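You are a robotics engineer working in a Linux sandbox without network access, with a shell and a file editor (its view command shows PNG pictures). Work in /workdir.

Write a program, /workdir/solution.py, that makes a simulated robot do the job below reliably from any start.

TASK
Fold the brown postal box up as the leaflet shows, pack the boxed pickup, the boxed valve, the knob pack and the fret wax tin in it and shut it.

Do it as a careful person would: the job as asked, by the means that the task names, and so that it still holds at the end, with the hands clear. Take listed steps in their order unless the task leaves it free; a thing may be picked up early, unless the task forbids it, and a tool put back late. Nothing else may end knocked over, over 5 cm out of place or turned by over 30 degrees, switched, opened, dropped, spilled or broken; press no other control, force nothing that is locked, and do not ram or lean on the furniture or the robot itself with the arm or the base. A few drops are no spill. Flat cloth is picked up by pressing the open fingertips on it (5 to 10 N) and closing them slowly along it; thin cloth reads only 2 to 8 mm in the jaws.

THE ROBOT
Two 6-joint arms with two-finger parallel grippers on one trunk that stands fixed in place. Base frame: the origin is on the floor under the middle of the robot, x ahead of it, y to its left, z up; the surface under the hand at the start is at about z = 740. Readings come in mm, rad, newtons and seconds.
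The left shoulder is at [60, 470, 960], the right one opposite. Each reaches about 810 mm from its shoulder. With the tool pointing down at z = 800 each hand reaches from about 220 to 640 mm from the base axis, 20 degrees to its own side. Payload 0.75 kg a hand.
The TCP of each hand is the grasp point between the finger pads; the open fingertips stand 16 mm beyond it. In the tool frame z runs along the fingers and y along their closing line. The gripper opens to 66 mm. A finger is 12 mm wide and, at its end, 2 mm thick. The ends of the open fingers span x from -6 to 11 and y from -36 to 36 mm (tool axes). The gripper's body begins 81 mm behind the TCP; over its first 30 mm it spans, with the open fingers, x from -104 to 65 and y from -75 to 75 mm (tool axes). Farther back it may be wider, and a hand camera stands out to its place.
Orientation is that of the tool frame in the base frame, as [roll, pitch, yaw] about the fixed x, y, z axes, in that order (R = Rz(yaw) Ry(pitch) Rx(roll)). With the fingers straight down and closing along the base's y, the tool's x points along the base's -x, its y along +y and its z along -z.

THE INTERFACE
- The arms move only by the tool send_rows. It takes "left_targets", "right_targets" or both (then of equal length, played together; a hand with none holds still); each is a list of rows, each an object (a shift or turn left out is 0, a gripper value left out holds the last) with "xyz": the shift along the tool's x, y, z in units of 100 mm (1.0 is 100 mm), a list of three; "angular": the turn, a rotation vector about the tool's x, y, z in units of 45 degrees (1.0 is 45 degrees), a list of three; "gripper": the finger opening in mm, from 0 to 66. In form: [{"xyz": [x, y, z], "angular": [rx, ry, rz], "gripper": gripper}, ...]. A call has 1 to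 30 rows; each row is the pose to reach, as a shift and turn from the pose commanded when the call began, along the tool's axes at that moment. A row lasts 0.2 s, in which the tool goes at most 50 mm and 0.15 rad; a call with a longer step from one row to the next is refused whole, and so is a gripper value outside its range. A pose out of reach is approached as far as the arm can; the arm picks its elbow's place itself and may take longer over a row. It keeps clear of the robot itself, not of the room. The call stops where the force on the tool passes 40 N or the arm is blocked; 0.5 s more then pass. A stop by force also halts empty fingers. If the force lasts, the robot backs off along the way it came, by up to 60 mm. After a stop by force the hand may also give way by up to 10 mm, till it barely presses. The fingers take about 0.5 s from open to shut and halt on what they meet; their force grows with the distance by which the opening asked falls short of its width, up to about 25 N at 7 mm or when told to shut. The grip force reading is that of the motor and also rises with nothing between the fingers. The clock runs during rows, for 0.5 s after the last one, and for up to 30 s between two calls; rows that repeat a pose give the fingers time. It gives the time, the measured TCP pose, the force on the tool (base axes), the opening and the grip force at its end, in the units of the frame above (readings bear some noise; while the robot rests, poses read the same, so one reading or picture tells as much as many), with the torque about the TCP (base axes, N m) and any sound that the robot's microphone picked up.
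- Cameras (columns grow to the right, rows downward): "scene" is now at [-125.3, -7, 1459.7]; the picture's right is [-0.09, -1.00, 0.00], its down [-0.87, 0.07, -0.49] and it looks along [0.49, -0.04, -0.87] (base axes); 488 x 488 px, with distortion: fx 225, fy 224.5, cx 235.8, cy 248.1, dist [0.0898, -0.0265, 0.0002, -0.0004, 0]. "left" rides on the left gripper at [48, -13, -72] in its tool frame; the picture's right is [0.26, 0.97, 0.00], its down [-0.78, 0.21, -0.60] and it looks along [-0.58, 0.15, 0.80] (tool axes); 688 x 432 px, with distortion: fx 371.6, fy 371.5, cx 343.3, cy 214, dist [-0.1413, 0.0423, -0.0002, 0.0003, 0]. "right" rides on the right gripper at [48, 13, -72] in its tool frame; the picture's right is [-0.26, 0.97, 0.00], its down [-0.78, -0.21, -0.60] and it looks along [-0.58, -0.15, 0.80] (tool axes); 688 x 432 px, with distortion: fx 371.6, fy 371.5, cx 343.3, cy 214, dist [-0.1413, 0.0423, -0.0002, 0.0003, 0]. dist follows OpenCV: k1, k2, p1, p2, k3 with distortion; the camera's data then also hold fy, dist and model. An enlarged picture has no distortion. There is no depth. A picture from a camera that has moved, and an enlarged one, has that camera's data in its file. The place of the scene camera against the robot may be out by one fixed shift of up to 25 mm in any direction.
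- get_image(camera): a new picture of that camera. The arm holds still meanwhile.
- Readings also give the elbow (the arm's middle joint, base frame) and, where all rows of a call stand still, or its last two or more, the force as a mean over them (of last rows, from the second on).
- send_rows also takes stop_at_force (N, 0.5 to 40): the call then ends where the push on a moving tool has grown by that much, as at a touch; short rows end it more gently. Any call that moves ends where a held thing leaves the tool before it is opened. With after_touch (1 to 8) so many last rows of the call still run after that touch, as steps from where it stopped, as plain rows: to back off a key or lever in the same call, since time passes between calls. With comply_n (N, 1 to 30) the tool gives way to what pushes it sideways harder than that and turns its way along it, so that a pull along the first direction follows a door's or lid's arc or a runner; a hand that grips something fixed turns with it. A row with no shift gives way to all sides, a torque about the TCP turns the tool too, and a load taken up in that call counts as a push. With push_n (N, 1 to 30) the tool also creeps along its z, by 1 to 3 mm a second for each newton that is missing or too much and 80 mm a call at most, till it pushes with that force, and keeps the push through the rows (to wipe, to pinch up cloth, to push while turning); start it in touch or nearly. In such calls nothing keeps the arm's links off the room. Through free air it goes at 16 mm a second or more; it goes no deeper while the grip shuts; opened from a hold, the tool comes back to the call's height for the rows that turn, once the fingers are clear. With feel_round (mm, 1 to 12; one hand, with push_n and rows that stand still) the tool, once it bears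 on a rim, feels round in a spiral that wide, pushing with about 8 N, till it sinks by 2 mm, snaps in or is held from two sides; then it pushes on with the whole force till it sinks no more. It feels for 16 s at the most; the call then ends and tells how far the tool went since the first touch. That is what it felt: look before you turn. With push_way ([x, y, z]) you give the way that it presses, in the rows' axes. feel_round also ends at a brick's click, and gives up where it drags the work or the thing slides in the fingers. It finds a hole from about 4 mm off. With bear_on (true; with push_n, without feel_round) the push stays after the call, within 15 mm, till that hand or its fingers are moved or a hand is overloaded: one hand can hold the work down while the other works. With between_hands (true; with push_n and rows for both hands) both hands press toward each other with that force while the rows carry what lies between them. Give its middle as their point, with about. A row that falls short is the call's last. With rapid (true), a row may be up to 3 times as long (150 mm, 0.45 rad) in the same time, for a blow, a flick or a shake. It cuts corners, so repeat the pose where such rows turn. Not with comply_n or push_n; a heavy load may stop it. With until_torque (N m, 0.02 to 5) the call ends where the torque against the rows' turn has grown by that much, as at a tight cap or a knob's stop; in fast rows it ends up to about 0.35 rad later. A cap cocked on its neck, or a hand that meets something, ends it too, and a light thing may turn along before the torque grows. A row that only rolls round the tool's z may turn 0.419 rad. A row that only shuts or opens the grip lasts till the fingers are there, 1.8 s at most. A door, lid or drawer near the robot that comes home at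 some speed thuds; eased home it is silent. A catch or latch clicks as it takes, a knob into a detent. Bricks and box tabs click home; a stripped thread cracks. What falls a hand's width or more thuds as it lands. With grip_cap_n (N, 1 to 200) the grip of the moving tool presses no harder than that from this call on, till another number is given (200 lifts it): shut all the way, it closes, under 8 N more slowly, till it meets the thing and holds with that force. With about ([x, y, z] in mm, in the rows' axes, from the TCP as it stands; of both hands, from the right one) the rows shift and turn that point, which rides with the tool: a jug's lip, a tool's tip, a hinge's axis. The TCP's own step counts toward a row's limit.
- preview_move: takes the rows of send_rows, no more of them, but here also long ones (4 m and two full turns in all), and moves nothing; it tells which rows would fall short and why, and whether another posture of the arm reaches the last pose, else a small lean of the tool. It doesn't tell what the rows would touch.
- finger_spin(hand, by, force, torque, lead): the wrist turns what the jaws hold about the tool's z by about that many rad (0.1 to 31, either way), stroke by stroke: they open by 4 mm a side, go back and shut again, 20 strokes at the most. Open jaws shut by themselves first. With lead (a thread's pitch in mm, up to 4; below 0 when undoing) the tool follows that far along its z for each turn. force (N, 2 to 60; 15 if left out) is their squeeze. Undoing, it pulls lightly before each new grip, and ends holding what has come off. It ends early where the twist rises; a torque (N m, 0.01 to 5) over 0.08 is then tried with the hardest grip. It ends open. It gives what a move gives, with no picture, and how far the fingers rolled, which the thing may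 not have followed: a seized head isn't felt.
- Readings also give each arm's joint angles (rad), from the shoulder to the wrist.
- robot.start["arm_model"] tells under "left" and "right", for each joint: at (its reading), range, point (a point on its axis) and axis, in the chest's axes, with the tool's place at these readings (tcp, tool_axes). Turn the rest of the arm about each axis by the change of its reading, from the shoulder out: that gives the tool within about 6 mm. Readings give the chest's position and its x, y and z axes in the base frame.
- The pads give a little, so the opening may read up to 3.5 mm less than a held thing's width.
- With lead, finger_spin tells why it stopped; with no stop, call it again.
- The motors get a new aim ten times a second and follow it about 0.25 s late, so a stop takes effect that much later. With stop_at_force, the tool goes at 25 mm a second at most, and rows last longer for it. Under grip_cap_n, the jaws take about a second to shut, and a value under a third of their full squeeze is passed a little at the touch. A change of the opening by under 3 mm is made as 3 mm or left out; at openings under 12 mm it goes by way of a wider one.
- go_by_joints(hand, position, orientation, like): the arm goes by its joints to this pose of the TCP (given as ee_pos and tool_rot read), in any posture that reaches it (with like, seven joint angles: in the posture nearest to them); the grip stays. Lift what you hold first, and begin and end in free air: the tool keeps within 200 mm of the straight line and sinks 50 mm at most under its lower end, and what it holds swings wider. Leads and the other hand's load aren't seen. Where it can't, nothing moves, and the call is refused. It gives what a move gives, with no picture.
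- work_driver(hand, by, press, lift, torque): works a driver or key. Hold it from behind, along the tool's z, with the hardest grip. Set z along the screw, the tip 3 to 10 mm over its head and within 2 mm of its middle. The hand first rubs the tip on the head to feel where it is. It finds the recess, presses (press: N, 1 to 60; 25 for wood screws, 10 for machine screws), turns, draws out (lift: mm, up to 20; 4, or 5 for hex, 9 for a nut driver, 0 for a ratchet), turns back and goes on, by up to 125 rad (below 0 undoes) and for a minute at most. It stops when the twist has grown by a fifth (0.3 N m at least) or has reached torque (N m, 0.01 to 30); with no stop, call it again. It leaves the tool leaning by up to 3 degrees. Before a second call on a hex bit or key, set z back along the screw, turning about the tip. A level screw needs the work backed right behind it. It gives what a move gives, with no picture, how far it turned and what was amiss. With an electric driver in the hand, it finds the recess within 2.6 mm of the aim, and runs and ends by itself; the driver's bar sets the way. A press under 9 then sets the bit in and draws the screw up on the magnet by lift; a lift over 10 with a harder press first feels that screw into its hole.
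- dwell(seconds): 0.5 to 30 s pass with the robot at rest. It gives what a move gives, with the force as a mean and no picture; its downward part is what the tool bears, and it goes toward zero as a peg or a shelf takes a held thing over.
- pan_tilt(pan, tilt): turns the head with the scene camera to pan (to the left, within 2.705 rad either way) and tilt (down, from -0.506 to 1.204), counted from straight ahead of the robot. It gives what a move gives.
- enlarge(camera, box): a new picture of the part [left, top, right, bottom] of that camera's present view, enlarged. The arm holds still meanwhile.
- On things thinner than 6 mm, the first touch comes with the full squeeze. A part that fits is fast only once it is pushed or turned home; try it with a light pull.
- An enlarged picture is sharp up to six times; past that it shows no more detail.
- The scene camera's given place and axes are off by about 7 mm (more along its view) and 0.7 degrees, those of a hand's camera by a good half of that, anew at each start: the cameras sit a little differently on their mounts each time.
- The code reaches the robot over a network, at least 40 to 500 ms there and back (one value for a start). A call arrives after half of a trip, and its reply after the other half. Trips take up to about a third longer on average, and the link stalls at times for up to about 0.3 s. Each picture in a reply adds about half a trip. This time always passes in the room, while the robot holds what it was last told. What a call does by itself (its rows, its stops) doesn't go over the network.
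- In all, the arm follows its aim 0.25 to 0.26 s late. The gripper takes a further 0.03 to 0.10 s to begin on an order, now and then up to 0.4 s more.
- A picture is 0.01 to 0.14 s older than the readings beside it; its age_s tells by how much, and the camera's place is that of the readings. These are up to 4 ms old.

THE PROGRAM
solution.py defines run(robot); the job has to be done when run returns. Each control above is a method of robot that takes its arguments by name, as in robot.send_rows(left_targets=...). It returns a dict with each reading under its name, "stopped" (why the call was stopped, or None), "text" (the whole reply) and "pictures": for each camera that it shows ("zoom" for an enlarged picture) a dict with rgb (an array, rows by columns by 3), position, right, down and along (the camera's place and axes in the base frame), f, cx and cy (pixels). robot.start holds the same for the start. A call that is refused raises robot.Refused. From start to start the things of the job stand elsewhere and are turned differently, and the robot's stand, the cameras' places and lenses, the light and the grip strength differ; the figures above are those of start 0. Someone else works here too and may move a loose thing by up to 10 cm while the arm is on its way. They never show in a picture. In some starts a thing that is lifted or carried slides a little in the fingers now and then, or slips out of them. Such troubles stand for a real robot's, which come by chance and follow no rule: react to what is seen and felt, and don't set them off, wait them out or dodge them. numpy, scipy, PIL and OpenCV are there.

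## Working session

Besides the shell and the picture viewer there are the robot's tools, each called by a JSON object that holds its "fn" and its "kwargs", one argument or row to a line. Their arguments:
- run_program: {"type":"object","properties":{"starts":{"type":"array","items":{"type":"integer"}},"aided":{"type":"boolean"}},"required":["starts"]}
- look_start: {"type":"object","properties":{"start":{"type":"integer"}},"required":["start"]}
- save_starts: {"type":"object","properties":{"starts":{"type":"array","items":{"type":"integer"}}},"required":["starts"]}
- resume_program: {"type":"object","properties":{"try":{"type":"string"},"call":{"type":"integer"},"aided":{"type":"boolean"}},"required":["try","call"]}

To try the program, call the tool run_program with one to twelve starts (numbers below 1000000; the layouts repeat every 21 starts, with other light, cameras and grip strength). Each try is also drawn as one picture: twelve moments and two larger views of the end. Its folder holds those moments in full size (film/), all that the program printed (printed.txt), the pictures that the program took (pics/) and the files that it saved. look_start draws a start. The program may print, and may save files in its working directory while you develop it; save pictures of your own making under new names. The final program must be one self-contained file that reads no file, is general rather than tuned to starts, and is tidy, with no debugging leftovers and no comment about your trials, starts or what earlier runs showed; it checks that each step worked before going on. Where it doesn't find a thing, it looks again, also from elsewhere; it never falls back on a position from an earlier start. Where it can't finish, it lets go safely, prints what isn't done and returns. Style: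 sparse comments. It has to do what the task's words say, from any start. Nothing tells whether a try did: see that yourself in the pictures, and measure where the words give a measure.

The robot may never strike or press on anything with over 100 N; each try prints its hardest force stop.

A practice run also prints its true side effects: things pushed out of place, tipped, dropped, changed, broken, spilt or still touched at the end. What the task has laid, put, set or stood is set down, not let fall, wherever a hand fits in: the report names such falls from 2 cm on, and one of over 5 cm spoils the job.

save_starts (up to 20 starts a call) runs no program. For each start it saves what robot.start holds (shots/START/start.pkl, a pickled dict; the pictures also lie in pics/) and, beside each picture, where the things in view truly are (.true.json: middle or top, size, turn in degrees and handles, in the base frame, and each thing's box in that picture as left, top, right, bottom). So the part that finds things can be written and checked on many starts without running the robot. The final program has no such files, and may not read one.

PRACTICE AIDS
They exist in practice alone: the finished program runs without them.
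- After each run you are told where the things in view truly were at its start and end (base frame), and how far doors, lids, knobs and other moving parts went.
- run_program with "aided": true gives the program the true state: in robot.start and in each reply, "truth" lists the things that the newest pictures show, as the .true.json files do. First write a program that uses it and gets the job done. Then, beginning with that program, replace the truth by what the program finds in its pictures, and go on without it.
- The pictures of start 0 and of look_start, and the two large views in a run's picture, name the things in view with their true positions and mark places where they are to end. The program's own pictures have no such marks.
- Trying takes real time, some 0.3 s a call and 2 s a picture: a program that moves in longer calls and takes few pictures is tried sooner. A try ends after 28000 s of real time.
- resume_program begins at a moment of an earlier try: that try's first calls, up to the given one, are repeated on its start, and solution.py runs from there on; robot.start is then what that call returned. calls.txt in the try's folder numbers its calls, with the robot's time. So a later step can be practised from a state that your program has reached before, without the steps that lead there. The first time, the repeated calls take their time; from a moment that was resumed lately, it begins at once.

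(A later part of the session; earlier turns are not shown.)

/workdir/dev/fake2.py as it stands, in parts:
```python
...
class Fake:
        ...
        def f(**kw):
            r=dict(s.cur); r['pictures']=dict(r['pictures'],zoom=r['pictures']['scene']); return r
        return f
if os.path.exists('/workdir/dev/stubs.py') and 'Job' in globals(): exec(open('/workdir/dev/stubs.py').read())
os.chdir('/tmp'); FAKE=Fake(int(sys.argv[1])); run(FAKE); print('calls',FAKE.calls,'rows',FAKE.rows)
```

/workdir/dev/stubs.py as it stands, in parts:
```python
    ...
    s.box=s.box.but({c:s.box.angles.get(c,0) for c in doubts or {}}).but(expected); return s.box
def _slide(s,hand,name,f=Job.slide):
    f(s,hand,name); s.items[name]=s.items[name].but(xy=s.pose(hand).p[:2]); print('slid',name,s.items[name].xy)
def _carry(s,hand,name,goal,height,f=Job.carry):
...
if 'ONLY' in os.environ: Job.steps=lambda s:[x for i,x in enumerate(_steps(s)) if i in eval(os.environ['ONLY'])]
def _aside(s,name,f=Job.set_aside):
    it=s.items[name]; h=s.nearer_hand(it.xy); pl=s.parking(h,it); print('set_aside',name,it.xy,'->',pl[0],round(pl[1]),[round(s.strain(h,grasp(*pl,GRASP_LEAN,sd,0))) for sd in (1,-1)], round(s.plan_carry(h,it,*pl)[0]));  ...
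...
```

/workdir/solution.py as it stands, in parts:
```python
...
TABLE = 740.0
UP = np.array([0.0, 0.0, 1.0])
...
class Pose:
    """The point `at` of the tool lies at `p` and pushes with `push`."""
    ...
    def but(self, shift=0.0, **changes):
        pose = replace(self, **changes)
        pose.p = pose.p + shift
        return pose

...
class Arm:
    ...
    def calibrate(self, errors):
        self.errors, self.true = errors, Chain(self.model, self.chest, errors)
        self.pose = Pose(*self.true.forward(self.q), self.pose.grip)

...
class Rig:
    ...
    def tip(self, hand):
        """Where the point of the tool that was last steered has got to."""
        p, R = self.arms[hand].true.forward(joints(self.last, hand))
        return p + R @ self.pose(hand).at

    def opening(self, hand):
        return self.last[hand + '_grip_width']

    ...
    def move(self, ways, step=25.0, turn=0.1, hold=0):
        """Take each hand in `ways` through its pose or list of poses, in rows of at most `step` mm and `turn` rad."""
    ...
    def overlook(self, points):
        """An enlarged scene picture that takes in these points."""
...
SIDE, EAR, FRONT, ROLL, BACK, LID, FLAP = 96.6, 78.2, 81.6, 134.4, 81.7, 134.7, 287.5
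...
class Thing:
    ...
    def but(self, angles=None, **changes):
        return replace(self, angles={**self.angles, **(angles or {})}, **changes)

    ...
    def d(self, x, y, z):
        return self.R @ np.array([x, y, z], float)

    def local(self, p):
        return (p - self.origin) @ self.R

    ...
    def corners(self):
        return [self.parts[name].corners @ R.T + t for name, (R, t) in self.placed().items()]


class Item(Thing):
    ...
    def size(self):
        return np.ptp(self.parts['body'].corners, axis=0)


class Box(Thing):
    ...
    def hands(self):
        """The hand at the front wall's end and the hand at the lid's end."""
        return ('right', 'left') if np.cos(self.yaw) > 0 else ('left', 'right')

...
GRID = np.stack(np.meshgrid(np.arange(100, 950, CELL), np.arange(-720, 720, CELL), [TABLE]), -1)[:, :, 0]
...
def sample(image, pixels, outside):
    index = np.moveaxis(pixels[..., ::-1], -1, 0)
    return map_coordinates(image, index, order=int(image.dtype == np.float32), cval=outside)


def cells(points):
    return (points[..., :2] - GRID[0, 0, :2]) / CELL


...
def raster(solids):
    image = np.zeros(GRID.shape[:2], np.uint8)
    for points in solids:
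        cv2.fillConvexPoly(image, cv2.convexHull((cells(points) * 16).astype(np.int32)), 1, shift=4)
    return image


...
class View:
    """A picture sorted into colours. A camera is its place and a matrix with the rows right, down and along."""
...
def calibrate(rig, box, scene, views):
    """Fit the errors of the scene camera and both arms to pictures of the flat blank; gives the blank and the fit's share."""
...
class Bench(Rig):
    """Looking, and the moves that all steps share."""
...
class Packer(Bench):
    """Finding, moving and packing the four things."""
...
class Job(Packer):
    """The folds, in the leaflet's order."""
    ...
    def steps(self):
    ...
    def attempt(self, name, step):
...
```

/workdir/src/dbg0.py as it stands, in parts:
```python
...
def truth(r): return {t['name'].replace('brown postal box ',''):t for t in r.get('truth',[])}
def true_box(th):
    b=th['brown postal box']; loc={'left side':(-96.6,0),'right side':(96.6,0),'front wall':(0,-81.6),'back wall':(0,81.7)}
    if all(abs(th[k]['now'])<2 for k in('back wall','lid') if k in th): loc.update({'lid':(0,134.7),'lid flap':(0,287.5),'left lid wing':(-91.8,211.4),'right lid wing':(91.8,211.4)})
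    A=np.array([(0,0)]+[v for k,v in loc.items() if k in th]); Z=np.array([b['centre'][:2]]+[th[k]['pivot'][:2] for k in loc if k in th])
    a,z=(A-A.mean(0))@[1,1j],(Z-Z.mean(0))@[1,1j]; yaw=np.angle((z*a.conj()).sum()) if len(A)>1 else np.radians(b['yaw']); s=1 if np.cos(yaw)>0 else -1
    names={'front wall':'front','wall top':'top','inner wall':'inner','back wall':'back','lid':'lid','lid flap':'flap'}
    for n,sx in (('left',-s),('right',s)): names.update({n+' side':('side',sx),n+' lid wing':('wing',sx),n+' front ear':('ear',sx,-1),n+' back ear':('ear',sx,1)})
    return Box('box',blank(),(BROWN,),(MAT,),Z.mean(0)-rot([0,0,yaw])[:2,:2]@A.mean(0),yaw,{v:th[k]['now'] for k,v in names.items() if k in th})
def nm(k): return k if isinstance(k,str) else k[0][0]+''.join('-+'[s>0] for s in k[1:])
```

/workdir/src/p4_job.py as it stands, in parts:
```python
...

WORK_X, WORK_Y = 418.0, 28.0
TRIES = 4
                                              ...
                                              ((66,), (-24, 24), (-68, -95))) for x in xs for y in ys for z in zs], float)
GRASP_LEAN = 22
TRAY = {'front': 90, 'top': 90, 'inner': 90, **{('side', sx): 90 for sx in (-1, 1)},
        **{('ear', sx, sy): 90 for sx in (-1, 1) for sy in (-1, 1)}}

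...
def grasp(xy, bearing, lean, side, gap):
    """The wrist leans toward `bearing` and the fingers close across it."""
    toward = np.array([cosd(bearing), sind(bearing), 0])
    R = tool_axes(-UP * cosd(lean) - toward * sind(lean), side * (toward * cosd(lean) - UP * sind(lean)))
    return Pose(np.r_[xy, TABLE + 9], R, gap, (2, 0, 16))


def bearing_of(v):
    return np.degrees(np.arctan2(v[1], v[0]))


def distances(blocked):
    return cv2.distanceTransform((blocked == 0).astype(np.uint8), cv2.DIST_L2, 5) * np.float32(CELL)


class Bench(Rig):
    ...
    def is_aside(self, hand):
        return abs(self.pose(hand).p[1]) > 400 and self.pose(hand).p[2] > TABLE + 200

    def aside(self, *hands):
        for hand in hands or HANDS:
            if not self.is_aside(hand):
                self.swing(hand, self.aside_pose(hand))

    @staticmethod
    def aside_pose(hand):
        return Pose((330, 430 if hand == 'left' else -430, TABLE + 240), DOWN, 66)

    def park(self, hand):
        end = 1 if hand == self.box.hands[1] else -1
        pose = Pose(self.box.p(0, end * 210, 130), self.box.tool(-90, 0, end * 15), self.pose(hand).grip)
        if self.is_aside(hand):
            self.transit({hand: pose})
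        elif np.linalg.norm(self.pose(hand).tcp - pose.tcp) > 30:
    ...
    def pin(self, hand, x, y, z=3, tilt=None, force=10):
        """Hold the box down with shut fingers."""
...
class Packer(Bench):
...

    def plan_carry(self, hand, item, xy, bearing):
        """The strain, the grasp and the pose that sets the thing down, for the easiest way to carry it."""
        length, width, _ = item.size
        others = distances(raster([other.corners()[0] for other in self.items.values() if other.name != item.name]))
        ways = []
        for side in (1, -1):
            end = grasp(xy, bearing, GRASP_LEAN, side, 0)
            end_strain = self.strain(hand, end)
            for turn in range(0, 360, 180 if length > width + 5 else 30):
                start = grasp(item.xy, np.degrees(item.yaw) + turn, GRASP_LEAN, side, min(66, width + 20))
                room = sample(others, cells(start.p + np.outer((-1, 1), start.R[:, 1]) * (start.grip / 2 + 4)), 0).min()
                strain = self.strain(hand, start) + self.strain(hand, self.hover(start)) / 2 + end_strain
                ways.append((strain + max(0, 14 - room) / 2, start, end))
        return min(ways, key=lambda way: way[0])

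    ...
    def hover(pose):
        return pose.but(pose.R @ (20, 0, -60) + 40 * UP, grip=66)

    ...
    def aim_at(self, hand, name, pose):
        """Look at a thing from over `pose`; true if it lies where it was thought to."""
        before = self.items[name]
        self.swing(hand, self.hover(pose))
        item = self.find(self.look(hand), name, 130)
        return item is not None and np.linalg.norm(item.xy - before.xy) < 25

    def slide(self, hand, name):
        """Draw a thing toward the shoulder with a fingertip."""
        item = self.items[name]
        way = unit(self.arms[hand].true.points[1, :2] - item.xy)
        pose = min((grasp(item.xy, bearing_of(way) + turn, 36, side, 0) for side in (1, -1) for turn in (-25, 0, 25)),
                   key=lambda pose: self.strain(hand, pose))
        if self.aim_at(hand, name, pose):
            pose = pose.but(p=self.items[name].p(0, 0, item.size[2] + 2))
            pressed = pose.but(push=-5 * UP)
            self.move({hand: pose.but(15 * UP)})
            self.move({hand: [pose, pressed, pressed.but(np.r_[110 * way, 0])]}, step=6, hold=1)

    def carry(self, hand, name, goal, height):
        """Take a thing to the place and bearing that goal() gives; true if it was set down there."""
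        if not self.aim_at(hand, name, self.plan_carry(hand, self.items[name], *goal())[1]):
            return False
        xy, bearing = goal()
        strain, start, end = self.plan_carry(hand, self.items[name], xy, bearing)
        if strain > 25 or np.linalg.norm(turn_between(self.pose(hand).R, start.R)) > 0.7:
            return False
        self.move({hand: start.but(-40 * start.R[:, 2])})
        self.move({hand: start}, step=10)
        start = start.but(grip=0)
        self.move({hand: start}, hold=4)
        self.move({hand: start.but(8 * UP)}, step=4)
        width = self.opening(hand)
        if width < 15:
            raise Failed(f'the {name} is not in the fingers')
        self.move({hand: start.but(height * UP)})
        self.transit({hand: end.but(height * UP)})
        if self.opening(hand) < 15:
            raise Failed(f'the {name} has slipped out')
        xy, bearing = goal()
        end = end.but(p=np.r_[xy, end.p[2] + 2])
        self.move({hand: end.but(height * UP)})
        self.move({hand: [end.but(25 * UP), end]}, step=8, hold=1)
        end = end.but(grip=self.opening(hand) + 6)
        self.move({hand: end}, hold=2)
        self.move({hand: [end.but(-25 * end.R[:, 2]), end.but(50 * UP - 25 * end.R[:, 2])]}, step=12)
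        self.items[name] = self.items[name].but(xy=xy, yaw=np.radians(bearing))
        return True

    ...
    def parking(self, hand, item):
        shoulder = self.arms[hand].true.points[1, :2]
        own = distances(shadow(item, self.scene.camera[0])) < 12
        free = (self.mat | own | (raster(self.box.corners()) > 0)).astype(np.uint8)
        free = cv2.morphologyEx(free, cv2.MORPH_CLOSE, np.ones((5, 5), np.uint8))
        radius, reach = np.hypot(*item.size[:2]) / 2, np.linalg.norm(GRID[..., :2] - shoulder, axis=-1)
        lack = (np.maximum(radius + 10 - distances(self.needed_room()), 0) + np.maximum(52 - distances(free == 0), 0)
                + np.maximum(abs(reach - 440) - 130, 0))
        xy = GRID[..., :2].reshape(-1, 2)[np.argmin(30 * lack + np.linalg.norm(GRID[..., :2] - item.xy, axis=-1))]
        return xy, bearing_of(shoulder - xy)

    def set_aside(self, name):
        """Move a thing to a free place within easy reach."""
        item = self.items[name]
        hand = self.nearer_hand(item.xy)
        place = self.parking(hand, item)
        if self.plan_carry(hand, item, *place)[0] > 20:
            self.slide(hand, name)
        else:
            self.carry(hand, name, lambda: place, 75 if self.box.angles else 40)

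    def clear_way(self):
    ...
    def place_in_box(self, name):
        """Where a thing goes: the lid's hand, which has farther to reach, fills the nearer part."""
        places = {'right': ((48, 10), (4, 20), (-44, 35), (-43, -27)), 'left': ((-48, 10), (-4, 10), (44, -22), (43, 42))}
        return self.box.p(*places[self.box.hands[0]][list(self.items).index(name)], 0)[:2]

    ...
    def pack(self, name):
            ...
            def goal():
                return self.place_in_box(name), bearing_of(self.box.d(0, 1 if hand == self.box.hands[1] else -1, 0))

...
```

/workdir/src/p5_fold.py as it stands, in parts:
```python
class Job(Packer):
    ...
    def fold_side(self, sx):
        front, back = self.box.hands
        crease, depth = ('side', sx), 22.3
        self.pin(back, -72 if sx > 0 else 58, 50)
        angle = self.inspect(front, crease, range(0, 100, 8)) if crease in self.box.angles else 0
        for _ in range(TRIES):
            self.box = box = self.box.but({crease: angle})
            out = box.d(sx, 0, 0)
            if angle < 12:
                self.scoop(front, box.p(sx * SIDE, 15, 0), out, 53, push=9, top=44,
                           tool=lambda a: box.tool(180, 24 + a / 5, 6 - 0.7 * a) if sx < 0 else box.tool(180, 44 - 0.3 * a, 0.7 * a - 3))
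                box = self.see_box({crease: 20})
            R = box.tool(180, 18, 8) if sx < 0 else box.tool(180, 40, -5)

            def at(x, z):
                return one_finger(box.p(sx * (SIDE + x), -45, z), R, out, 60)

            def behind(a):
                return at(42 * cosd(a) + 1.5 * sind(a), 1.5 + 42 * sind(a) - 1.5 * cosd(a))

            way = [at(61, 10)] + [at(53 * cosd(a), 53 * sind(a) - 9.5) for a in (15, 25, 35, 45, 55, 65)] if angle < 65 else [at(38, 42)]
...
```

```bash
cd /workdir/dev; python3 - <<'E'
import re
p='/workdir/src/p4_job.py'; s=open(p).read()
a=s.index('    def plan_carry'); b=s.index('    @staticmethod\n    def hover')
s=s[:a]+'''    def plan_carry(self, hand, item, xy, bearings):
        """The strain, the grasp and the pose that sets the thing down, for the easiest way to carry it."""
        length, width, _ = item.size
        others = distances(raster([other.corners()[0] for other in self.items.values() if other.name != item.name]))
        ways = []
        for side in (1, -1):
            end_strain, end = self.easiest(hand, [grasp(xy, bearing, GRASP_LEAN, side, 0) for bearing in bearings])
            for turn in range(0, 360, 180 if length > width + 5 else 30):
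                start = grasp(item.xy, np.degrees(item.yaw) + turn, GRASP_LEAN, side, min(66, width + 20))
                room = sample(others, cells(start.p + np.outer((-1, 1), start.R[:, 1]) * (start.grip / 2 + 4)), 0).min()
                strain = self.strain(hand, start) + self.strain(hand, self.hover(start)) / 2 + end_strain
                ways.append((strain + max(0, 14 - room) / 2, start, end))
        return min(ways, key=lambda way: way[0])

    def easiest(self, hand, poses):
        return min(((self.strain(hand, pose), pose) for pose in poses), key=lambda way: way[0])

'''+s[b:]
a=s.index('    def slide'); b=s.index('    def carry')
s=s[:a]+'''    def slide(self, hand, name, xy):
        """Draw a thing toward a place with a fingertip."""
        _, pose = self.easiest(hand, [grasp(self.items[name].xy, bearing, lean, side, 0)
                                      for bearing in ALL_ROUND for lean in (10, 36) for side in (1, -1)])
        if self.aim_at(hand, name, pose):
            item = self.items[name]
            pose = pose.but(p=item.p(0, 0, item.size[2] + 2))
            pressed = pose.but(push=-5 * UP)
            self.move({hand: pose.but(15 * UP)})
            self.move({hand: [pose, pressed, pressed.but(p=np.r_[xy, pose.p[2]])]}, step=6, hold=1)

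'''+s[b:]
s=s.replace('"""Take a thing to the place and bearing that goal() gives; true if it was set down there."""','"""Take a thing to the place that goal() gives, with one of its bearings; true if it was set down there."""')
s=s.replace('''        xy, bearing = goal()
        strain, start, end = self.plan_carry(hand, self.items[name], xy, bearing)
''','''        strain, start, end = self.plan_carry(hand, self.items[name], *goal())
''')
s=s.replace('''        xy, bearing = goal()
        end = end.but(p=np.r_[xy, end.p[2] + 2])''','''        end = end.but(p=np.r_[goal()[0], end.p[2] + 2])''')
s=s.replace("self.items[name].but(xy=xy, yaw=np.radians(bearing))","self.items[name].but(xy=end.p[:2], yaw=np.radians(bearing_of(end.R[:, 2])))")
s=s.replace('''        xy = GRID[..., :2].reshape(-1, 2)[np.argmin(30 * lack + np.linalg.norm(GRID[..., :2] - item.xy, axis=-1))]
        return xy, bearing_of(shoulder - xy)
''','''        return GRID[..., :2].reshape(-1, 2)[np.argmin(30 * lack + np.linalg.norm(GRID[..., :2] - item.xy, axis=-1))]
''')
s=s.replace('''        place = self.parking(hand, item)
        if self.plan_carry(hand, item, *place)[0] > 20:
            self.slide(hand, name)
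        else:
            self.carry(hand, name, lambda: place, 75 if self.box.angles else 40)
''','''        xy = self.parking(hand, item)
        if self.plan_carry(hand, item, xy, ALL_ROUND)[0] > 20:
            self.slide(hand, name, xy)
        else:
            self.carry(hand, name, lambda: (xy, ALL_ROUND), 75 if self.box.angles else 40)
''')
s=s.replace("return self.place_in_box(name), bearing_of(self.box.d(0, 1 if hand == self.box.hands[1] else -1, 0))","return self.place_in_box(name), [bearing_of(self.box.d(0, 1 if hand == self.box.hands[1] else -1, 0))]")
s=s.replace("GRASP_LEAN = 22\n","GRASP_LEAN = 22\nALL_ROUND = range(0, 360, 30)\n")
s=s.replace("np.maximum(abs(reach - 440) - 130, 0))","np.maximum(abs(reach - 430) - 120, 0))")
open(p,'w').write(s)
p='/workdir/dev/stubs.py'; s=open(p).read()
s=s.replace("def _slide(s,hand,name,f=Job.slide):\n    f(s,hand,name);","def _slide(s,hand,name,xy,f=Job.slide):\n    f(s,hand,name,xy);")
s=s[:s.index('def _aside')]
open(p,'w').write(s)
E
cat ../src/p[0-9]*.py > ../solution.py
for n in $(seq 0 19); do echo == $n; ONLY="[0,1]" python3 fake2.py $n 2>&1 | grep -v -e '^The box' -e '^calls' | cut -c1-200 | head -12; done
```

```text
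== 0
   carry:925 < set_aside:970 < clear_way:982 | l.rail-PLATE:24
   carry:927 < set_aside:970 < clear_way:982 | l.rail-PLATE:24
   carry:928 < set_aside:970 < clear_way:982 | l.rail-PLATE:24
carry knob pack [282. 264.] [370. 440.] 7.2 True
carry fret wax tin [428. 317.] [522. 368.] 0.1 True
== 1
carry knob pack [362. 341.] [370. 440.] 0.5 True
== 2
carry knob pack [399. 326.] [376. 440.] 0.2 True
   carry:925 < set_aside:970 < clear_way:982 | l.fing-leaflet:5
carry fret wax tin [600. 150.] [584. 308.] 12.3 True
== 3
carry knob pack [398. 324.] [376. 440.] 0.5 True
carry fret wax tin [514. 255.] [576. 316.] 0.4 True
== 4
carry fret wax tin [275. 216.] [370. 436.] 0.2 True
== 5
carry knob pack [526. 279.] [574. 322.] 0.5 True
== 6
carry boxed pickup [ 389. -360.] [ 374. -452.] 0.4 True
== 7
carry boxed valve [ 507. -339.] [ 514. -348.] 0.8 True
carry knob pack [354. 298.] [370. 440.] 0.1 True
carry fret wax tin [540. 320.] [558. 336.] 0.6 True
== 8
carry fret wax tin [391. 326.] [370. 436.] 0.2 True
== 9
carry fret wax tin [415. 296.] [414. 440.] 0.3 True
== 10
carry boxed pickup [ 411. -354.] [ 410. -386.] 0.7 True
   carry:925 < set_aside:970 < clear_way:982 | l.rail-PLATE:22
   carry:927 < set_aside:970 < clear_way:982 | l.rail-PLATE:22
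   carry:928 < set_aside:970 < clear_way:982 | l.rail-PLATE:24
carry knob pack [276. 232.] [376. 440.] 12.4 True
== 11
carry knob pack [432. 383.] [432. 444.] 1.2 True
== 12
carry boxed pickup [ 345. -297.] [ 358. -378.] 0.7 True
== 13
carry knob pack [417. 361.] [416. 444.] 1.0 True
   transit:277 < carry:933 < set_aside:970 | l.d405-leaflet:15
carry fret wax tin [574. 140.] [584. 308.] 5.8 True
== 14
carry knob pack [386. 337.] [376. 440.] 0.8 True
== 15
carry boxed valve [ 279. -230.] [ 370. -444.] 6.2 True
== 16
carry boxed valve [ 514. -291.] [ 528. -306.] 0.7 True
carry knob pack [365. 344.] [370. 440.] 0.4 True
== 17
carry knob pack [408. 415.] [408. 444.] 0.6 True
== 18
carry boxed valve [ 399. -364.] [ 398. -376.] 0.5 True
carry knob pack [602. 240.] [586. 310.] 5.3 True
carry fret wax tin [454. 378.] [468. 438.] 0.2 True
== 19
carry knob pack [553. 210.] [586. 310.] 1.7 True
```

```bash
cd /workdir/dev; for d in 0,0 8,8 8,-8 -8,0; do echo == $d; DRIFT=$d ONLY="[0,1,2,3]" python3 fake2.py 9 2>&1 | grep -v -e '^The box' -e '^calls' | cut -c1-160 | head -14; done; grep -n "scoop\|def side\|lean" f1.py | head -30
```

```text
== 0,0
carry fret wax tin [415. 296.] [414. 440.] 0.3 True
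   reach:693 < scoop:1025 < fold_side:1053 | r.REACH 1.20,0.72
   scoop:1029 < fold_side:1053 | r.REACH 1.22,0.71
   scoop:1032 < fold_side:1053 | r.REACH 1.19,0.77
   scoop:1035 < fold_side:1053 | r.REACH 1.21,0.70
   fold_side:1067 | r.fing-s+:-1 r.REACH 1.21,0.70
   fold_side:1073 | r.fing-s+:-1
   reach:693 < scoop:1025 < fold_side:1053 | r.rail-PLATE:24
   scoop:1029 < fold_side:1053 | r.rail-PLATE:23
   scoop:1035 < fold_side:1053 | r.rail-PLATE:22
   fold_side:1067 | r.fing-s-:-1 r.rail-PLATE:19
   fold_side:1073 | r.fing-s-:0
== 8,8
carry fret wax tin [415. 296.] [414. 440.] 0.3 True
fold a side up: the right hand cannot reach [582.  -5. 771.]
fold a side up: the right hand cannot reach [582.  -5. 771.]
fold a side up: the right hand cannot reach [582.  -5. 771.]
fold a side up: the right hand cannot reach [582.  -5. 771.]
Not done: fold a side up, fold a side up
== 8,-8
carry fret wax tin [415. 296.] [414. 440.] 0.3 True
   reach:693 < scoop:1025 < fold_side:1053 | r.REACH 1.22,0.69
fold a side up: the right hand cannot reach [582. -21. 743.]
   withdraw:726 | r.REACH 1.22,0.69
   reach:693 < scoop:1025 < fold_side:1053 | r.REACH 1.22,0.69
fold a side up: the right hand cannot reach [582. -21. 743.]
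   withdraw:726 | r.REACH 1.22,0.69
   reach:693 < scoop:1025 < fold_side:1053 | r.REACH 1.22,0.69
fold a side up: the right hand cannot reach [582. -21. 743.]
   withdraw:726 | r.REACH 1.22,0.69
   reach:693 < scoop:1025 < fold_side:1053 | r.REACH 1.22,0.69
fold a side up: the right hand cannot reach [582. -21. 743.]
   withdraw:726 | r.REACH 1.22,0.69
Not done: fold a side up, fold a side up
== -8,0
carry fret wax tin [415. 296.] [414. 440.] 0.3 True
   reach:693 < scoop:1025 < fold_side:1053 | r.REACH 1.16,0.80
   scoop:1029 < fold_side:1053 | r.REACH 1.18,0.79
   scoop:1032 < fold_side:1053 | r.REACH 1.15,0.85
   scoop:1035 < fold_side:1053 | r.REACH 1.17,0.78
   fold_side:1067 | r.fing-s+:-1 r.REACH 1.17,0.78
   fold_side:1073 | r.fing-s+:-1
   reach:693 < scoop:1025 < fold_side:1053 | r.rail-PLATE:16
   scoop:1029 < fold_side:1053 | r.rail-PLATE:15
   scoop:1032 < fold_side:1053 | r.rail-PLATE:22
   scoop:1035 < fold_side:1053 | r.rail-PLATE:14
   fold_side:1067 | r.fing-s-:-1 r.rail-PLATE:11
   fold_side:1073 | r.fing-s-:0
18:    scoop(g,F,L,B.p(0,-138,0),out,55.4,lambda a:B.tool(-90,5,min(a,25)-8),N=8,top=52); B=relook(g); show(g,F,'scooped',B)
```

```bash
cd /workdir/dev; python3 - <<'E'
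p='/workdir/src/p5_fold.py'; s=open(p).read()
s=s.replace("""        crease, depth = ('side', sx), 22.3
        self.pin(back, -72 if sx > 0 else 58, 50)
""","""        crease, depth, y = ('side', sx), 22.3, -10 if sx > 0 else 15
        self.pin(back, -72 if sx > 0 else 58, y + 35)
""")
s=s.replace("box.p(sx * SIDE, 15, 0), out, 53","box.p(sx * SIDE, y, 0), out, 53")
s=s.replace("box.p(sx * (SIDE + x), -45, z), R, out, 60","box.p(sx * (SIDE + x), y - 55, z), R, out, 60")
open(p,'w').write(s)
p='/workdir/src/p4_job.py'; s=open(p).read()
s=s.replace("WORK_X, WORK_Y = 418.0, 28.0","WORK_X, WORK_Y = 415.0, 28.0")
open(p,'w').write(s)
E
cat ../src/p[0-9]*.py > ../solution.py
for d in 0,0 8,8 -8,0; do echo == $d; DRIFT=$d ONLY="[0,1,2,3]" python3 fake2.py 9 2>&1 | grep -v -e '^The box' -e '^calls' | cut -c1-160 | head -14; done
```

```text
== 0,0
carry fret wax tin [415. 296.] [414. 440.] 0.3 True
   fold_side:1067 | r.fing-s+:-1 r.fing-e+-:3
   fold_side:1073 | r.fing-s+:-0 r.fing-e+-:-1
   reach:693 < scoop:1025 < fold_side:1053 | r.rail-PLATE:21
   scoop:1029 < fold_side:1053 | r.rail-PLATE:20
   scoop:1035 < fold_side:1053 | r.rail-PLATE:19
   fold_side:1067 | r.fing-s-:-1 r.rail-PLATE:16
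   fold_side:1073 | r.fing-s-:0
== 8,8
carry fret wax tin [415. 296.] [414. 440.] 0.3 True
   reach:693 < scoop:1025 < fold_side:1053 | r.REACH 1.17,0.78
   scoop:1029 < fold_side:1053 | r.REACH 1.19,0.77
   scoop:1032 < fold_side:1053 | r.REACH 1.16,0.83
   scoop:1035 < fold_side:1053 | r.REACH 1.18,0.75
   fold_side:1067 | r.fing-s+:-1 r.fing-e+-:3 r.REACH 1.18,0.75
   fold_side:1073 | r.fing-s+:-0 r.fing-e+-:-1
   fold_side:1067 | r.fing-s-:-1 r.rail-PLATE:24
   fold_side:1073 | r.fing-s-:0
== -8,0
carry fret wax tin [415. 296.] [414. 440.] 0.3 True
   fold_side:1067 | r.fing-s+:-1 r.fing-e+-:3
   fold_side:1073 | r.fing-s+:-0 r.fing-e+-:-1
   reach:693 < scoop:1025 < fold_side:1053 | r.rail-PLATE:13
   scoop:1029 < fold_side:1053 | r.rail-PLATE:12
   scoop:1032 < fold_side:1053 | r.rail-PLATE:19
   scoop:1035 < fold_side:1053 | r.rail-PLATE:11
   fold_side:1067 | r.rail-PLATE:9 r.fing-s-:-1
   fold_side:1073 | r.fing-s-:0
```

```bash
cd /workdir/dev; sed -i 's/box.p(sx \* (SIDE + x), y - 55, z), R, out, 60/box.p(sx * (SIDE + x), -50, z), R, out, 60/; s/box.tool(180, 18, 8) if sx < 0 else box.tool(180, 40, -5)/box.tool(180, 18, 8) if sx < 0 else box.tool(180, 42, -3)/' ../src/p5_fold.py
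cat ../src/p[0-9]*.py > ../solution.py
for d in 0,0 8,8; do echo == $d; DRIFT=$d ONLY="[0,1,2,3]" python3 fake2.py 9 2>&1 | grep -v -e '^The box' -e '^calls' | cut -c1-160 | head -14; done; echo ALL; python3 fake2.py 9 | cut -c1-170 | tail -n +9
```

```text
== 0,0
carry fret wax tin [415. 296.] [414. 440.] 0.3 True
   fold_side:1067 | r.fing-s+:-1
   fold_side:1073 | r.fing-s+:-1
   reach:693 < scoop:1025 < fold_side:1053 | r.rail-PLATE:21
   scoop:1029 < fold_side:1053 | r.rail-PLATE:20
   scoop:1035 < fold_side:1053 | r.rail-PLATE:19
   fold_side:1067 | r.fing-s-:-1 r.rail-PLATE:16
   fold_side:1073 | r.fing-s-:0
== 8,8
carry fret wax tin [415. 296.] [414. 440.] 0.3 True
   reach:693 < scoop:1025 < fold_side:1053 | r.REACH 1.17,0.78
   scoop:1029 < fold_side:1053 | r.REACH 1.19,0.77
   scoop:1032 < fold_side:1053 | r.REACH 1.16,0.83
   scoop:1035 < fold_side:1053 | r.REACH 1.18,0.75
   fold_side:1067 | r.fing-s+:-1 r.REACH 1.18,0.75
   fold_side:1073 | r.fing-s+:-1
   fold_side:1067 | r.fing-s-:-1 r.rail-PLATE:24
   fold_side:1073 | r.fing-s-:0
ALL
   fold_ear:1096 | r.fing-e+-:-1
   fold_ear:1097 | r.fing-e+-:0
   fold_ear:1102 | r.fing-s+:2 r.fing-e+-:-1
   fold_ear:1105 | r.fing-e+-:-1
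   fold_ear:1096 | r.fing-e--:-1
   fold_ear:1097 | r.fing-e--:0
   fold_ear:1102 | r.fing-s-:2 r.fing-e--:-1
   fold_ear:1105 | r.fing-e--:-1
   reach:692 < inspect:754 < fold_ear:1106 | r.fing-e--:3
   fold_ear:1096 | l.fing-e-+:-1
   fold_ear:1097 | l.fing-e-+:0
   fold_ear:1102 | l.fing-s-:2 l.fing-e-+:-1
   fold_ear:1105 | l.fing-e-+:-1
   reach:692 < inspect:754 < fold_ear:1106 | l.fing-e-+:3 l.JUMP 0.33
   fold_ear:1096 | l.fing-e++:-1
   fold_ear:1097 | l.fing-e++:0
   fold_ear:1102 | l.fing-s+:2 l.fing-e++:-1
   fold_ear:1105 | l.fing-e++:-1
   nudge_sides:1119 | l.fing-s+:-1
   nudge_sides:1119 | l.fing-s-:-1
   crease_inner_wall:1142 < fold_front:1207 | HANDS l.rail-r.rail:17 r.fing-inner:-1
   crease_inner_wall:1148 < fold_front:1207 | r.fing-inner:-1
   roll_front:1173 < fold_front:1208 | r.fing-inner:-1 r.fing-front:-1 r.fing-top:-1
   roll_front:1177 < fold_front:1208 | r.fing-front:-0 r.fing-inner:-1
   roll_front:1177 < fold_front:1208 | r.fing-front:0 r.fing-inner:-1
   roll_front:1177 < fold_front:1208 | r.fing-front:0 r.fing-inner:-1
   roll_front:1177 < fold_front:1208 | r.fing-front:-0 r.fing-inner:-1 r.fing-e+-:3
   roll_front:1177 < fold_front:1208 | r.fing-front:-0 r.fing-inner:-1 r.fing-e+-:2
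   seat_front:1187 < fold_front:1209 | r.fing-front:-1 r.fing-top:-1 r.fing-inner:-1 r.fing-e+-:1
   seat_front:1191 < fold_front:1209 | r.fing-front:-1 r.fing-top:-1 r.fing-inner:-1 r.fing-e+-:1
   seat_front:1193 < fold_front:1209 | HANDS l.d405-r.rail:19 l.rail-e-+:4 r.fing-front:-1 r.fing-top:-1 r.fing-inner:-1 r.fing-e+-:1
   seat_front:1195 < fold_front:1209 | l.rail-e-+:4 l.fing-front:1 l.fing-top:1 l.fing-inner:1 l.fing-e--:3 r.fing-front:-1 r.fing-top:-1 r.fing-inner:-1 r.fing-e+-:1 HAN
   seat_front:1195 < fold_front:1209 | l.rail-e-+:4 l.fing-front:1 l.fing-top:1 l.fing-inner:1 l.fing-e--:3 r.fing-front:-1 r.fing-top:-1 r.fing-inner:-1 r.fing-e+-:1
   seat_front:1195 < fold_front:1209 | l.rail-e-+:4 l.fing-front:1 l.fing-top:1 l.fing-inner:1 l.fing-e--:3 r.fing-front:-1 r.fing-top:-1 r.fing-inner:-1 r.fing-e+-:1
   seat_front:1195 < fold_front:1209 | l.rail-e-+:4 l.fing-front:1 l.fing-top:1 l.fing-inner:1 l.fing-e--:3 r.fing-front:-1 r.fing-top:-1 r.fing-inner:-1 r.fing-e+-:1
   seat_front:1196 < fold_front:1209 | r.fing-front:-1 r.fing-top:-1 r.fing-inner:-1 r.fing-e+-:1 HANDS l.d405-r.rail:20 l.rail-e-+:4 l.fing-front:1 l.fing-top:1 l.fing-i
   raise_back:1230 | l.fing-flap:0
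   fold_wing:1252 | l.fing-w+:-1
   fold_wing:1255 | l.rail-flap:3 l.fing-flap:-1 l.fing-w+:-1
   fold_wing:1258 | l.fing-w+:-1 l.rail-flap:6 l.fing-flap:0
   fold_wing:1252 | l.fing-w-:-1
   fold_wing:1255 | l.fing-lid:-1 l.fing-flap:-1 l.fing-w-:-1
   fold_wing:1258 | l.fing-w-:-1 l.fing-flap:-1 l.fing-lid:1
   fold_flap:1275 | l.fing-flap:-1
   fold_flap:1277 | l.rail-lid:-1 l.rail-flap:-1 l.d405-lid:-1 l.d405-w+:-1 l.cam-lid:-1 l.d405-flap:-1 l.body-flap:7 l.cam-flap:-1 l.fing-lid:-0 l.fing-flap:-1
   fold_flap:1280 | l.fing-flap:-1
   carry:940 < pack:1009 | r.fing-s+:1
carry boxed pickup [ 516. -432.] [463. -18.] 1.6 True
   carry:940 < pack:1009 | r.fing-PICKUP:0
carry boxed valve [ 452. -350.] [419.  -8.] 1.2 True
   carry:938 < pack:1009 | l.fing-e-+:1
   carry:940 < pack:1009 | l.fing-s-:2 l.fing-e-+:1 l.fing-VALVE:0
carry knob pack [548. 350.] [371.   7.] 1.8 True
   carry:940 < pack:1009 | l.fing-s-:0 l.fing-VALVE:0
carry fret wax tin [414. 440.] [372. -55.] 1.4 True
   pin:769 < shut:1285 | r.fing-front:1 r.fing-top:1 r.fing-inner:2 r.fing-e--:2
   reach:692 < shut:1299 | r.fing-front:1 r.fing-top:1 r.fing-inner:2 r.fing-e--:2
   reach:693 < shut:1299 | r.fing-front:1 r.fing-top:1 r.fing-inner:2 r.fing-e--:2
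   shut:1300 | r.fing-front:1 r.fing-top:1 r.fing-inner:2 r.fing-e--:2
   shut:1301 | l.fing-flap:-1 r.fing-front:1 r.fing-top:1 r.fing-inner:2 r.fing-e--:2
   shut:1303 | r.fing-front:1 r.fing-top:1 r.fing-inner:2 r.fing-e--:2 l.fing-flap:-1
   shut:1305 | r.fing-front:1 r.fing-top:1 r.fing-inner:2 r.fing-e--:2
   shut:1307 | l.fing-flap:-1 r.fing-front:1 r.fing-top:1 r.fing-inner:2 r.fing-e--:2
   shut:1308 | r.fing-front:1 r.fing-top:1 r.fing-inner:2 r.fing-e--:2 l.fing-flap:-1
   shut:1310 | l.fing-lid:0 r.fing-front:1 r.fing-top:1 r.fing-inner:2 r.fing-e--:2
   shut:1312 | l.fing-lid:0 r.fing-front:1 r.fing-top:1 r.fing-inner:2 r.fing-e--:2
   shut:1315 | l.fing-lid:-1
   shut:1315 | l.fing-lid:-1
   shut:1315 | l.fing-lid:-1 r.fing-flap:-0
   shut:1315 | HANDS l.fing-r.rail:18 l.fing-lid:-1 r.fing-flap:2
   shut:1315 | HANDS l.fing-r.rail:18 l.fing-lid:-1
   shut:1316 | l.fing-lid:-1
   shut:1317 | l.fing-lid:-1
   shut:1320 | l.fing-lid:-1
   shut:1320 | l.fing-lid:-1
   shut:1322 | l.fing-lid:2
The box is folded, packed and shut.
calls 305 rows 2694
```

```bash
cd /workdir/dev; cat res.py; cat b.sh; head -5 ../runs/037_start0/calls.txt; tail -3 ../runs/037_start0/calls.txt; ls ../runs/037_start0 ../runs/039_start3 | head -40; grep -n "def wing" -A22 f2.py | cut -c1-220; du -sh ../runs; df -h /workdir | tail -1
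```

```text
import sys,pickle
if len(sys.argv)<2: open('/workdir/dev/RES.py','w').write('RES=None\n')
else:
    s=pickle.load(open(f'/workdir/runs/{sys.argv[1]}/snaps.pkl','rb'))[int(sys.argv[2])]; print('call',s['n'])
    open('/workdir/dev/RES.py','w').write('RES='+repr(s).replace('np.float64','float')+'\n')
#!/bin/bash
cd /workdir/dev; cat "$@" > /workdir/solution.py
1 1.4 s pan_tilt
2 3.0 s go_by_joints
3 4.5 s go_by_joints
4 4.8 s get_image
5 7.9 s send_rows
355 936.0 s dwell
356 936.3 s get_image
357 936.8 s enlarge
../runs/037_start0:
calls.txt
film
film.png
log.pkl
pics
printed.txt
snaps.pkl
solution.py
start.pkl

../runs/039_start3:
cal.pkl
calls.txt
film
film.png
pics
printed.txt
solution.py
20:def wing(g,s,over=147,alpha=17):
21-    B=relook(g); L=B.back; name=('wing',s); ang=dict(g.ang)
22-    def held(w,gap=0,away=0,a=alpha):
23-        ang[name]=w; Q,_=placed(name,ang); z=Q@[-s*sind(a),-cosd(a),0]
24-        return Pose(B.p(*spot(name,ang,s*128,258+away)),B.axes(z,Q@[-cosd(a),s*sind(a),0]),gap,[2,0,9])
25-    g.move(**{L:[held(0,56,100,0),held(0,56,40)]}); g.move(**{L:held(0,56)},step=8); g.move(**{L:held(0)},hold=4); show(g,L,'held',B)
26-    rest=ang['back']; ang['back']=g.ang['back']=42 if s<0 else 45; g.move(**{L:held(0)},step=10)
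27-    for path in ((20,40,60,80,100),(115,130),(140,over)):
28-        g.move(**{L:[held(w) for w in path]},step=8,turn=.12,hold=1); show(g,L,path[-1],B)
29-    g.call('dwell',seconds=15); g.zoom(B.p(0,170,120),160)
30-    g.move(**{L:[held(w) for w in (130,110,92)]},step=8,turn=.12); ang['back']=g.ang['back']=rest; g.move(**{L:held(92)},step=10); show(g,L,'back',B); g.ang[name]=88
31-    g.move(**{L:[held(92,24),held(92,24),held(92,24,40),held(92,24,100)]},step=12); sense(g,back=45,lid=5,flap=10)
32-def s_wings(g):
33-    HIDE.update(('Lfe','Rfe','fw','wt','iw'))
34-    wing(g,1); wing(g,-1,alpha=11)
35-def s_flap(g):
36-    HIDE.update(('Lfe','Rfe','fw','wt','iw'))
37-    B=relook(g); L=B.back; out=B.d(0,1,0); b0,l0,f0=(g.ang[k] for k in('back','lid','flap'))
38-    def held(back,lid,f,gap=0,r=36):
39-        return Pose(B.p(*spot('flap',{'back':back,'lid':lid,'flap':f},-15,287.5+r)),B.tool(-90,0,90-back-lid-f),gap,[2,0,9])
40-    g.move(**{L:held(b0,l0,f0,50,75)}); g.move(**{L:held(b0,l0,f0,50)},step=8); g.move(**{L:held(b0,l0,f0)},hold=4); show(g,L,'held',B)
41-    g.move(**{L:[held(b0*(1-t),l0*(1-t),f0+(131-f0)*t) for t in (.25,.5,.75,1)]},step=10,hold=1); show(g,L,'over',B)
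42-    g.call('dwell',seconds=15); g.ang.update(back=0,lid=0,flap=80)
858M	../runs
/dev/vda        252G  2.6G   79G   4% /
```

```bash
cd /workdir; cat > src/dbg1.py <<'E'
# ---- debug layer
import sys,pickle,lzma,base64,time,traceback
np.set_printoptions(precision=1,suppress=True,linewidth=190)
class D: n=0; log=open('log.txt','w'); snaps={}; pics=0; T={}
def say(*a):
    print(D.n,*a,file=D.log); D.log.flush()
def where(depth=2,k=2):
    f=sys._getframe(depth); names=[]
    while f and len(names)<k and f.f_code.co_name not in('<module>','attempt','run'):
        if f.f_code.co_name[0] not in '_<': names.append(f'{f.f_code.co_name}:{f.f_lineno}')
        f=f.f_back
    return '<'.join(names)
def _call(s,name,f=Rig.call,**kw):
    try: r=f(s,name,**kw)
    except Failed as e: say('REFUSED',name,e); raise
    D.n+=1
    if name in('get_image','enlarge'): D.T=truth(r)
    if r.get('stopped'): say('STOPPED',r['stopped'],where(2,4))
    h=re.findall('heard:.*',r['text'])
    if h: say('HEARD',h,where(2,4))
    return r
Rig.call=_call
def _move(s,ways,f=Rig.move,**kw):
    f(s,ways,**kw); o=[]
    for h in ways:
        e=(s.tip(h)-s.pose(h).p)@s.box.R
        if s.pose(h).p[2]<TABLE+200 or np.linalg.norm(e)>6: o.append(f"{h[0]} {s.box.local(s.pose(h).p).round()} e{e} g{s.opening(h):.1f}/{s.pose(h).grip:.0f} F{(np.array(s.last[h+'_ft_force'])@s.box.R).round()}")
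    if o: say('  m',where(),*o)
Rig.move=_move
def angs(a,o=None): return ' '.join(f"{nm(k)}={v:.0f}"+(f"({o[k]:.0f})" if o and k in o and abs(o[k]-v)>1.5 else '') for k,v in a.items() if k not in D.job.locked)
def _see(s,*a,f=Bench.see_box,**kw):
    b=f(s,*a,**kw); t=true_box(D.T) if 'brown postal box' in D.T else None
    extra={k:v for k,v in t.angles.items() if k not in b.angles and abs(v)>4} if t else {}
    say('SEE',where(),b.xy,f'{np.degrees(b.yaw):.1f}',f'err{b.xy-t.xy} {np.degrees((b.yaw-t.yaw+np.pi)%(2*np.pi)-np.pi):.1f}' if t else '',angs(b.angles,t.angles if t else None),('| '+angs(extra)) if extra else '')
    return b
Bench.see_box=_see
def _find(s,view,name,within=900,f=Packer.find):
    i=f(s,view,name,within); t=D.T.get(name)
    say('FIND',where(),name,None if i is None else f'{i.xy} {np.degrees(i.yaw)%180:.0f}',f"true {np.array(t['centre'])} {t['yaw']%180:.0f}" if t else '')
    return i
Packer.find=_find
def dump(j):
    return dict(n=D.n,arms={h:(a.errors,a.q,a.lead,a.command,vars(a.pose)) for h,a in j.arms.items()},model=j.arms['left'].model,models={h:a.model for h,a in j.arms.items()},chest=j.arms['left'].chest,
        se=j.scene_errors,box=(j.box.xy,j.box.yaw,dict(j.box.angles)),items={n:(i.xy,i.yaw) for n,i in j.items.items()},packed=list(j.packed),locked=j.locked,pinned=j.pinned,
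        head=None if j.headroom is None else np.minimum(j.headroom,60).astype(np.uint8),mat=j.mat,scene=j.scene and {k:v for k,v in j.scene.picture.items() if k!='rgb'},
        extra={k:copy.deepcopy(v) for k,v in vars(j).items() if k not in('robot','last','arms','scene','scene_errors','box','items','packed','locked','pinned','headroom','mat')})
def load(robot,s):
    robot.start.setdefault('arm_model',s['models']); robot.start.setdefault('chest position',s['chest'])
    j=Job(robot); D.n=s['n']
    for h,(e,q,lead,cmd,pose) in s['arms'].items():
        a=j.arms[h]; a.calibrate(e); a.q,a.lead,a.command,a.pose=q,lead,cmd,Pose(**pose)
    j.scene_errors=s['se']; j.box=j.box.but(s['box'][2],xy=s['box'][0],yaw=s['box'][1]); j.items={n:j.items[n].but(xy=v[0],yaw=v[1]) for n,v in s['items'].items()}
    j.packed,j.locked,j.pinned,j.mat=s['packed'],s['locked'],s['pinned'],s['mat']; j.headroom=s['head'].astype(np.float32)
    j.scene=View(dict(s['scene'],rgb=np.zeros((488,488,3),np.uint8))); vars(j).update(s['extra']); return j
def run(robot):
    j=D.job=load(robot,pickle.loads(lzma.decompress(base64.b64decode(RES)))) if RES else Job(robot); steps=j.steps()
    for k,(name,step) in enumerate(steps):
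        if k<FIRST: continue
        D.snaps[k]=lzma.compress(pickle.dumps(dump(j))); pickle.dump(D.snaps,open('snaps.pkl','wb'))
        if k>LAST: break
        say('==== STEP',k,name,f"t={j.last['t']:.0f} cpu={time.process_time():.0f}")
        def logged(step=step):
            try: step()
            except Failed as e: say('FAILED',e,'|',' '.join(f'{x.name}:{x.lineno}' for x in traceback.extract_tb(e.__traceback__)[1:] if x.name[0]!='_')); raise
        if not j.attempt(name,logged): print('GAVE UP at',k,name); break
    else: print('ALL DONE')
    say('END',f"t={j.last['t']:.0f}")
    if LAST<18 or TRIES_END: j.overlook(np.vstack(j.box.corners())+0); say('truth',angs(true_box(D.T).angles) if 'brown postal box' in D.T else '')
E
cat > dev/mk.py <<'E'
"""mk.py [final] | mk.py LAST [run step]: build solution.py"""
import sys,glob,pickle,lzma,base64
src=''.join(open(f).read() for f in sorted(glob.glob('/workdir/src/p[0-9]*.py')))
a=sys.argv[1:]
if a and a[0]!='final':
    res,first=None,0
    if len(a)>1:
        first=int(a[2]); z=pickle.load(open(glob.glob(f'/workdir/runs/{a[1]}*/snaps.pkl')[0],'rb'))[first]; res=base64.b64encode(z); print('call',pickle.loads(lzma.decompress(z))['n'])
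    src+=open('/workdir/src/dbg0.py').read()+open('/workdir/src/dbg1.py').read()+f'FIRST={first}; LAST={a[0]}; TRIES_END=True\nRES={res!r}\n'
open('/workdir/solution.py','w').write(src); compile(src,'s','exec')
E
cd dev; python3 mk.py 18; ls -la ../solution.py
```

```text
-rw-r--r-- 1 agent agent 71182 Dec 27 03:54 ../solution.py
```

{"fn": "run_program", "kwargs": {
  "starts": [0],
  "aided": true
}}

```text
start 0: the program ran to its end; ended at 760 s after 312 calls; force stops 1, the hardest at 40 N; side effects: none; picture: runs/040_start0/film.png
truly, at the start (base frame, mm): brown postal box middle [436.0, -85.0, 741.0], turned 2.0 degrees; boxed pickup middle [492.0, -532.0, 752.0], turned 61.0 degrees; brown postal box inside top [436.0, -83.0, 743.0], turned 2.0 degrees; boxed valve middle [292.0, -380.0, 753.0], turned 47.0 degrees; knob pack middle [282.0, 264.0, 751.0], turned 91.0 degrees; fret wax tin middle [428.0, 317.0, 750.0], turned -113.0 degrees; brown postal box left lid wing middle [316.0, 125.0, 741.0], turned to 0.0 degrees (shut 90.0, open 0.0); brown postal box left back ear middle [309.0, 18.0, 741.0], turned to 0.0 degrees (shut 90.0, open 0.0); brown postal box lid middle [428.0, 126.0, 741.0], turned to 0.0 degrees (shut 90.0, open 0.0); brown postal box back wall middle [432.0, 23.0, 741.0], turned to -0.0 degrees (shut 90.0, open 0.0); brown postal box inner wall middle [443.0, -252.0, 741.0], turned to -0.0 degrees (shut 90.0, open 0.0); brown postal box wall top middle [442.0, -223.0, 741.0], turned to -0.0 degrees (shut 90.0, open 0.0); brown postal box lid flap middle [424.0, 225.0, 741.0], turned to 0.0 degrees (shut 90.0, open 0.0); brown postal box left side middle [313.0, -90.0, 741.0], turned to 0.0 degrees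 (shut 90.0, open 0.0); brown postal box front wall middle [440.0, -193.0, 741.0], turned to -0.0 degrees (shut 90.0, open 0.0); brown postal box right lid wing middle [540.0, 134.0, 741.0], turned to 0.0 degrees (shut 90.0, open 0.0)
truly, at the end (base frame, mm): brown postal box middle [499.0, 58.0, 743.0], turned -60.0 degrees; boxed pickup middle [492.0, -532.0, 752.0], turned 61.0 degrees; brown postal box inside top [500.0, 59.0, 744.0], turned -60.0 degrees; boxed valve middle [292.0, -380.0, 753.0], turned 47.0 degrees; knob pack middle [368.0, 445.0, 751.0], turned 120.0 degrees; fret wax tin middle [518.0, 374.0, 750.0], turned -104.0 degrees; brown postal box left side middle [448.0, 147.0, 768.0], turned to 78.4 degrees (shut 90.0, open 0.0); brown postal box left back ear middle [532.0, 162.0, 774.0], turned to 86.1 degrees (shut 90.0, open 0.0); brown postal box left front ear middle [392.0, 82.0, 774.0], turned to 85.1 degrees (shut 90.0, open 0.0); brown postal box left lid wing middle [629.0, 262.0, 742.0], turned to 1.0 degrees (shut 90.0, open 0.0)
truly, parts that move: brown postal box left lid wing turns from 90 (shut) to 0 (open) degrees: 0 at the start, 0 to 1 on the way, 1 at the end; brown postal box left back ear turns from 90 (shut) to 0 (open) degrees: 0 at the start, -40.9 to 153.4 on the way, 86.1 at the end; brown postal box lid turns from 90 (shut) to 0 (open) degrees: 0 at the start, -0.1 to 0 on the way, -0.1 at the end; brown postal box back wall turns from 90 (shut) to 0 (open) degrees: -0 at the start, -1 to 9.9 on the way, 0.1 at the end; brown postal box inner wall turns from 90 (shut) to 0 (open) degrees: -0 at the start, -0 to 113.6 on the way, 65.5 at the end; brown postal box wall top turns from 90 (shut) to 0 (open) degrees: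 -0 at the start, -0 to 25.1 on the way, 11.2 at the end; brown postal box lid flap turns from 90 (shut) to 0 (open) degrees: 0 at the start, 0 to 0.1 on the way, 0 at the end; brown postal box left side turns from 90 (shut) to 0 (open) degrees: 0 at the start, 0 to 149.9 on the way, 78.4 at the end
roll the front wall over: stopped in row 4 (left hand): the force on the tool passed its limit at 40 N (the readings are from after the stop); the commanded pose is now the measured one
roll the front wall over: the left hand cannot reach [648. 209. 843.]
roll the front wall over: the left hand cannot reach [677. 157. 870.]
roll the front wall over: the left hand cannot reach [677. 157. 870.]
GAVE UP at 9 roll the front wall over
```

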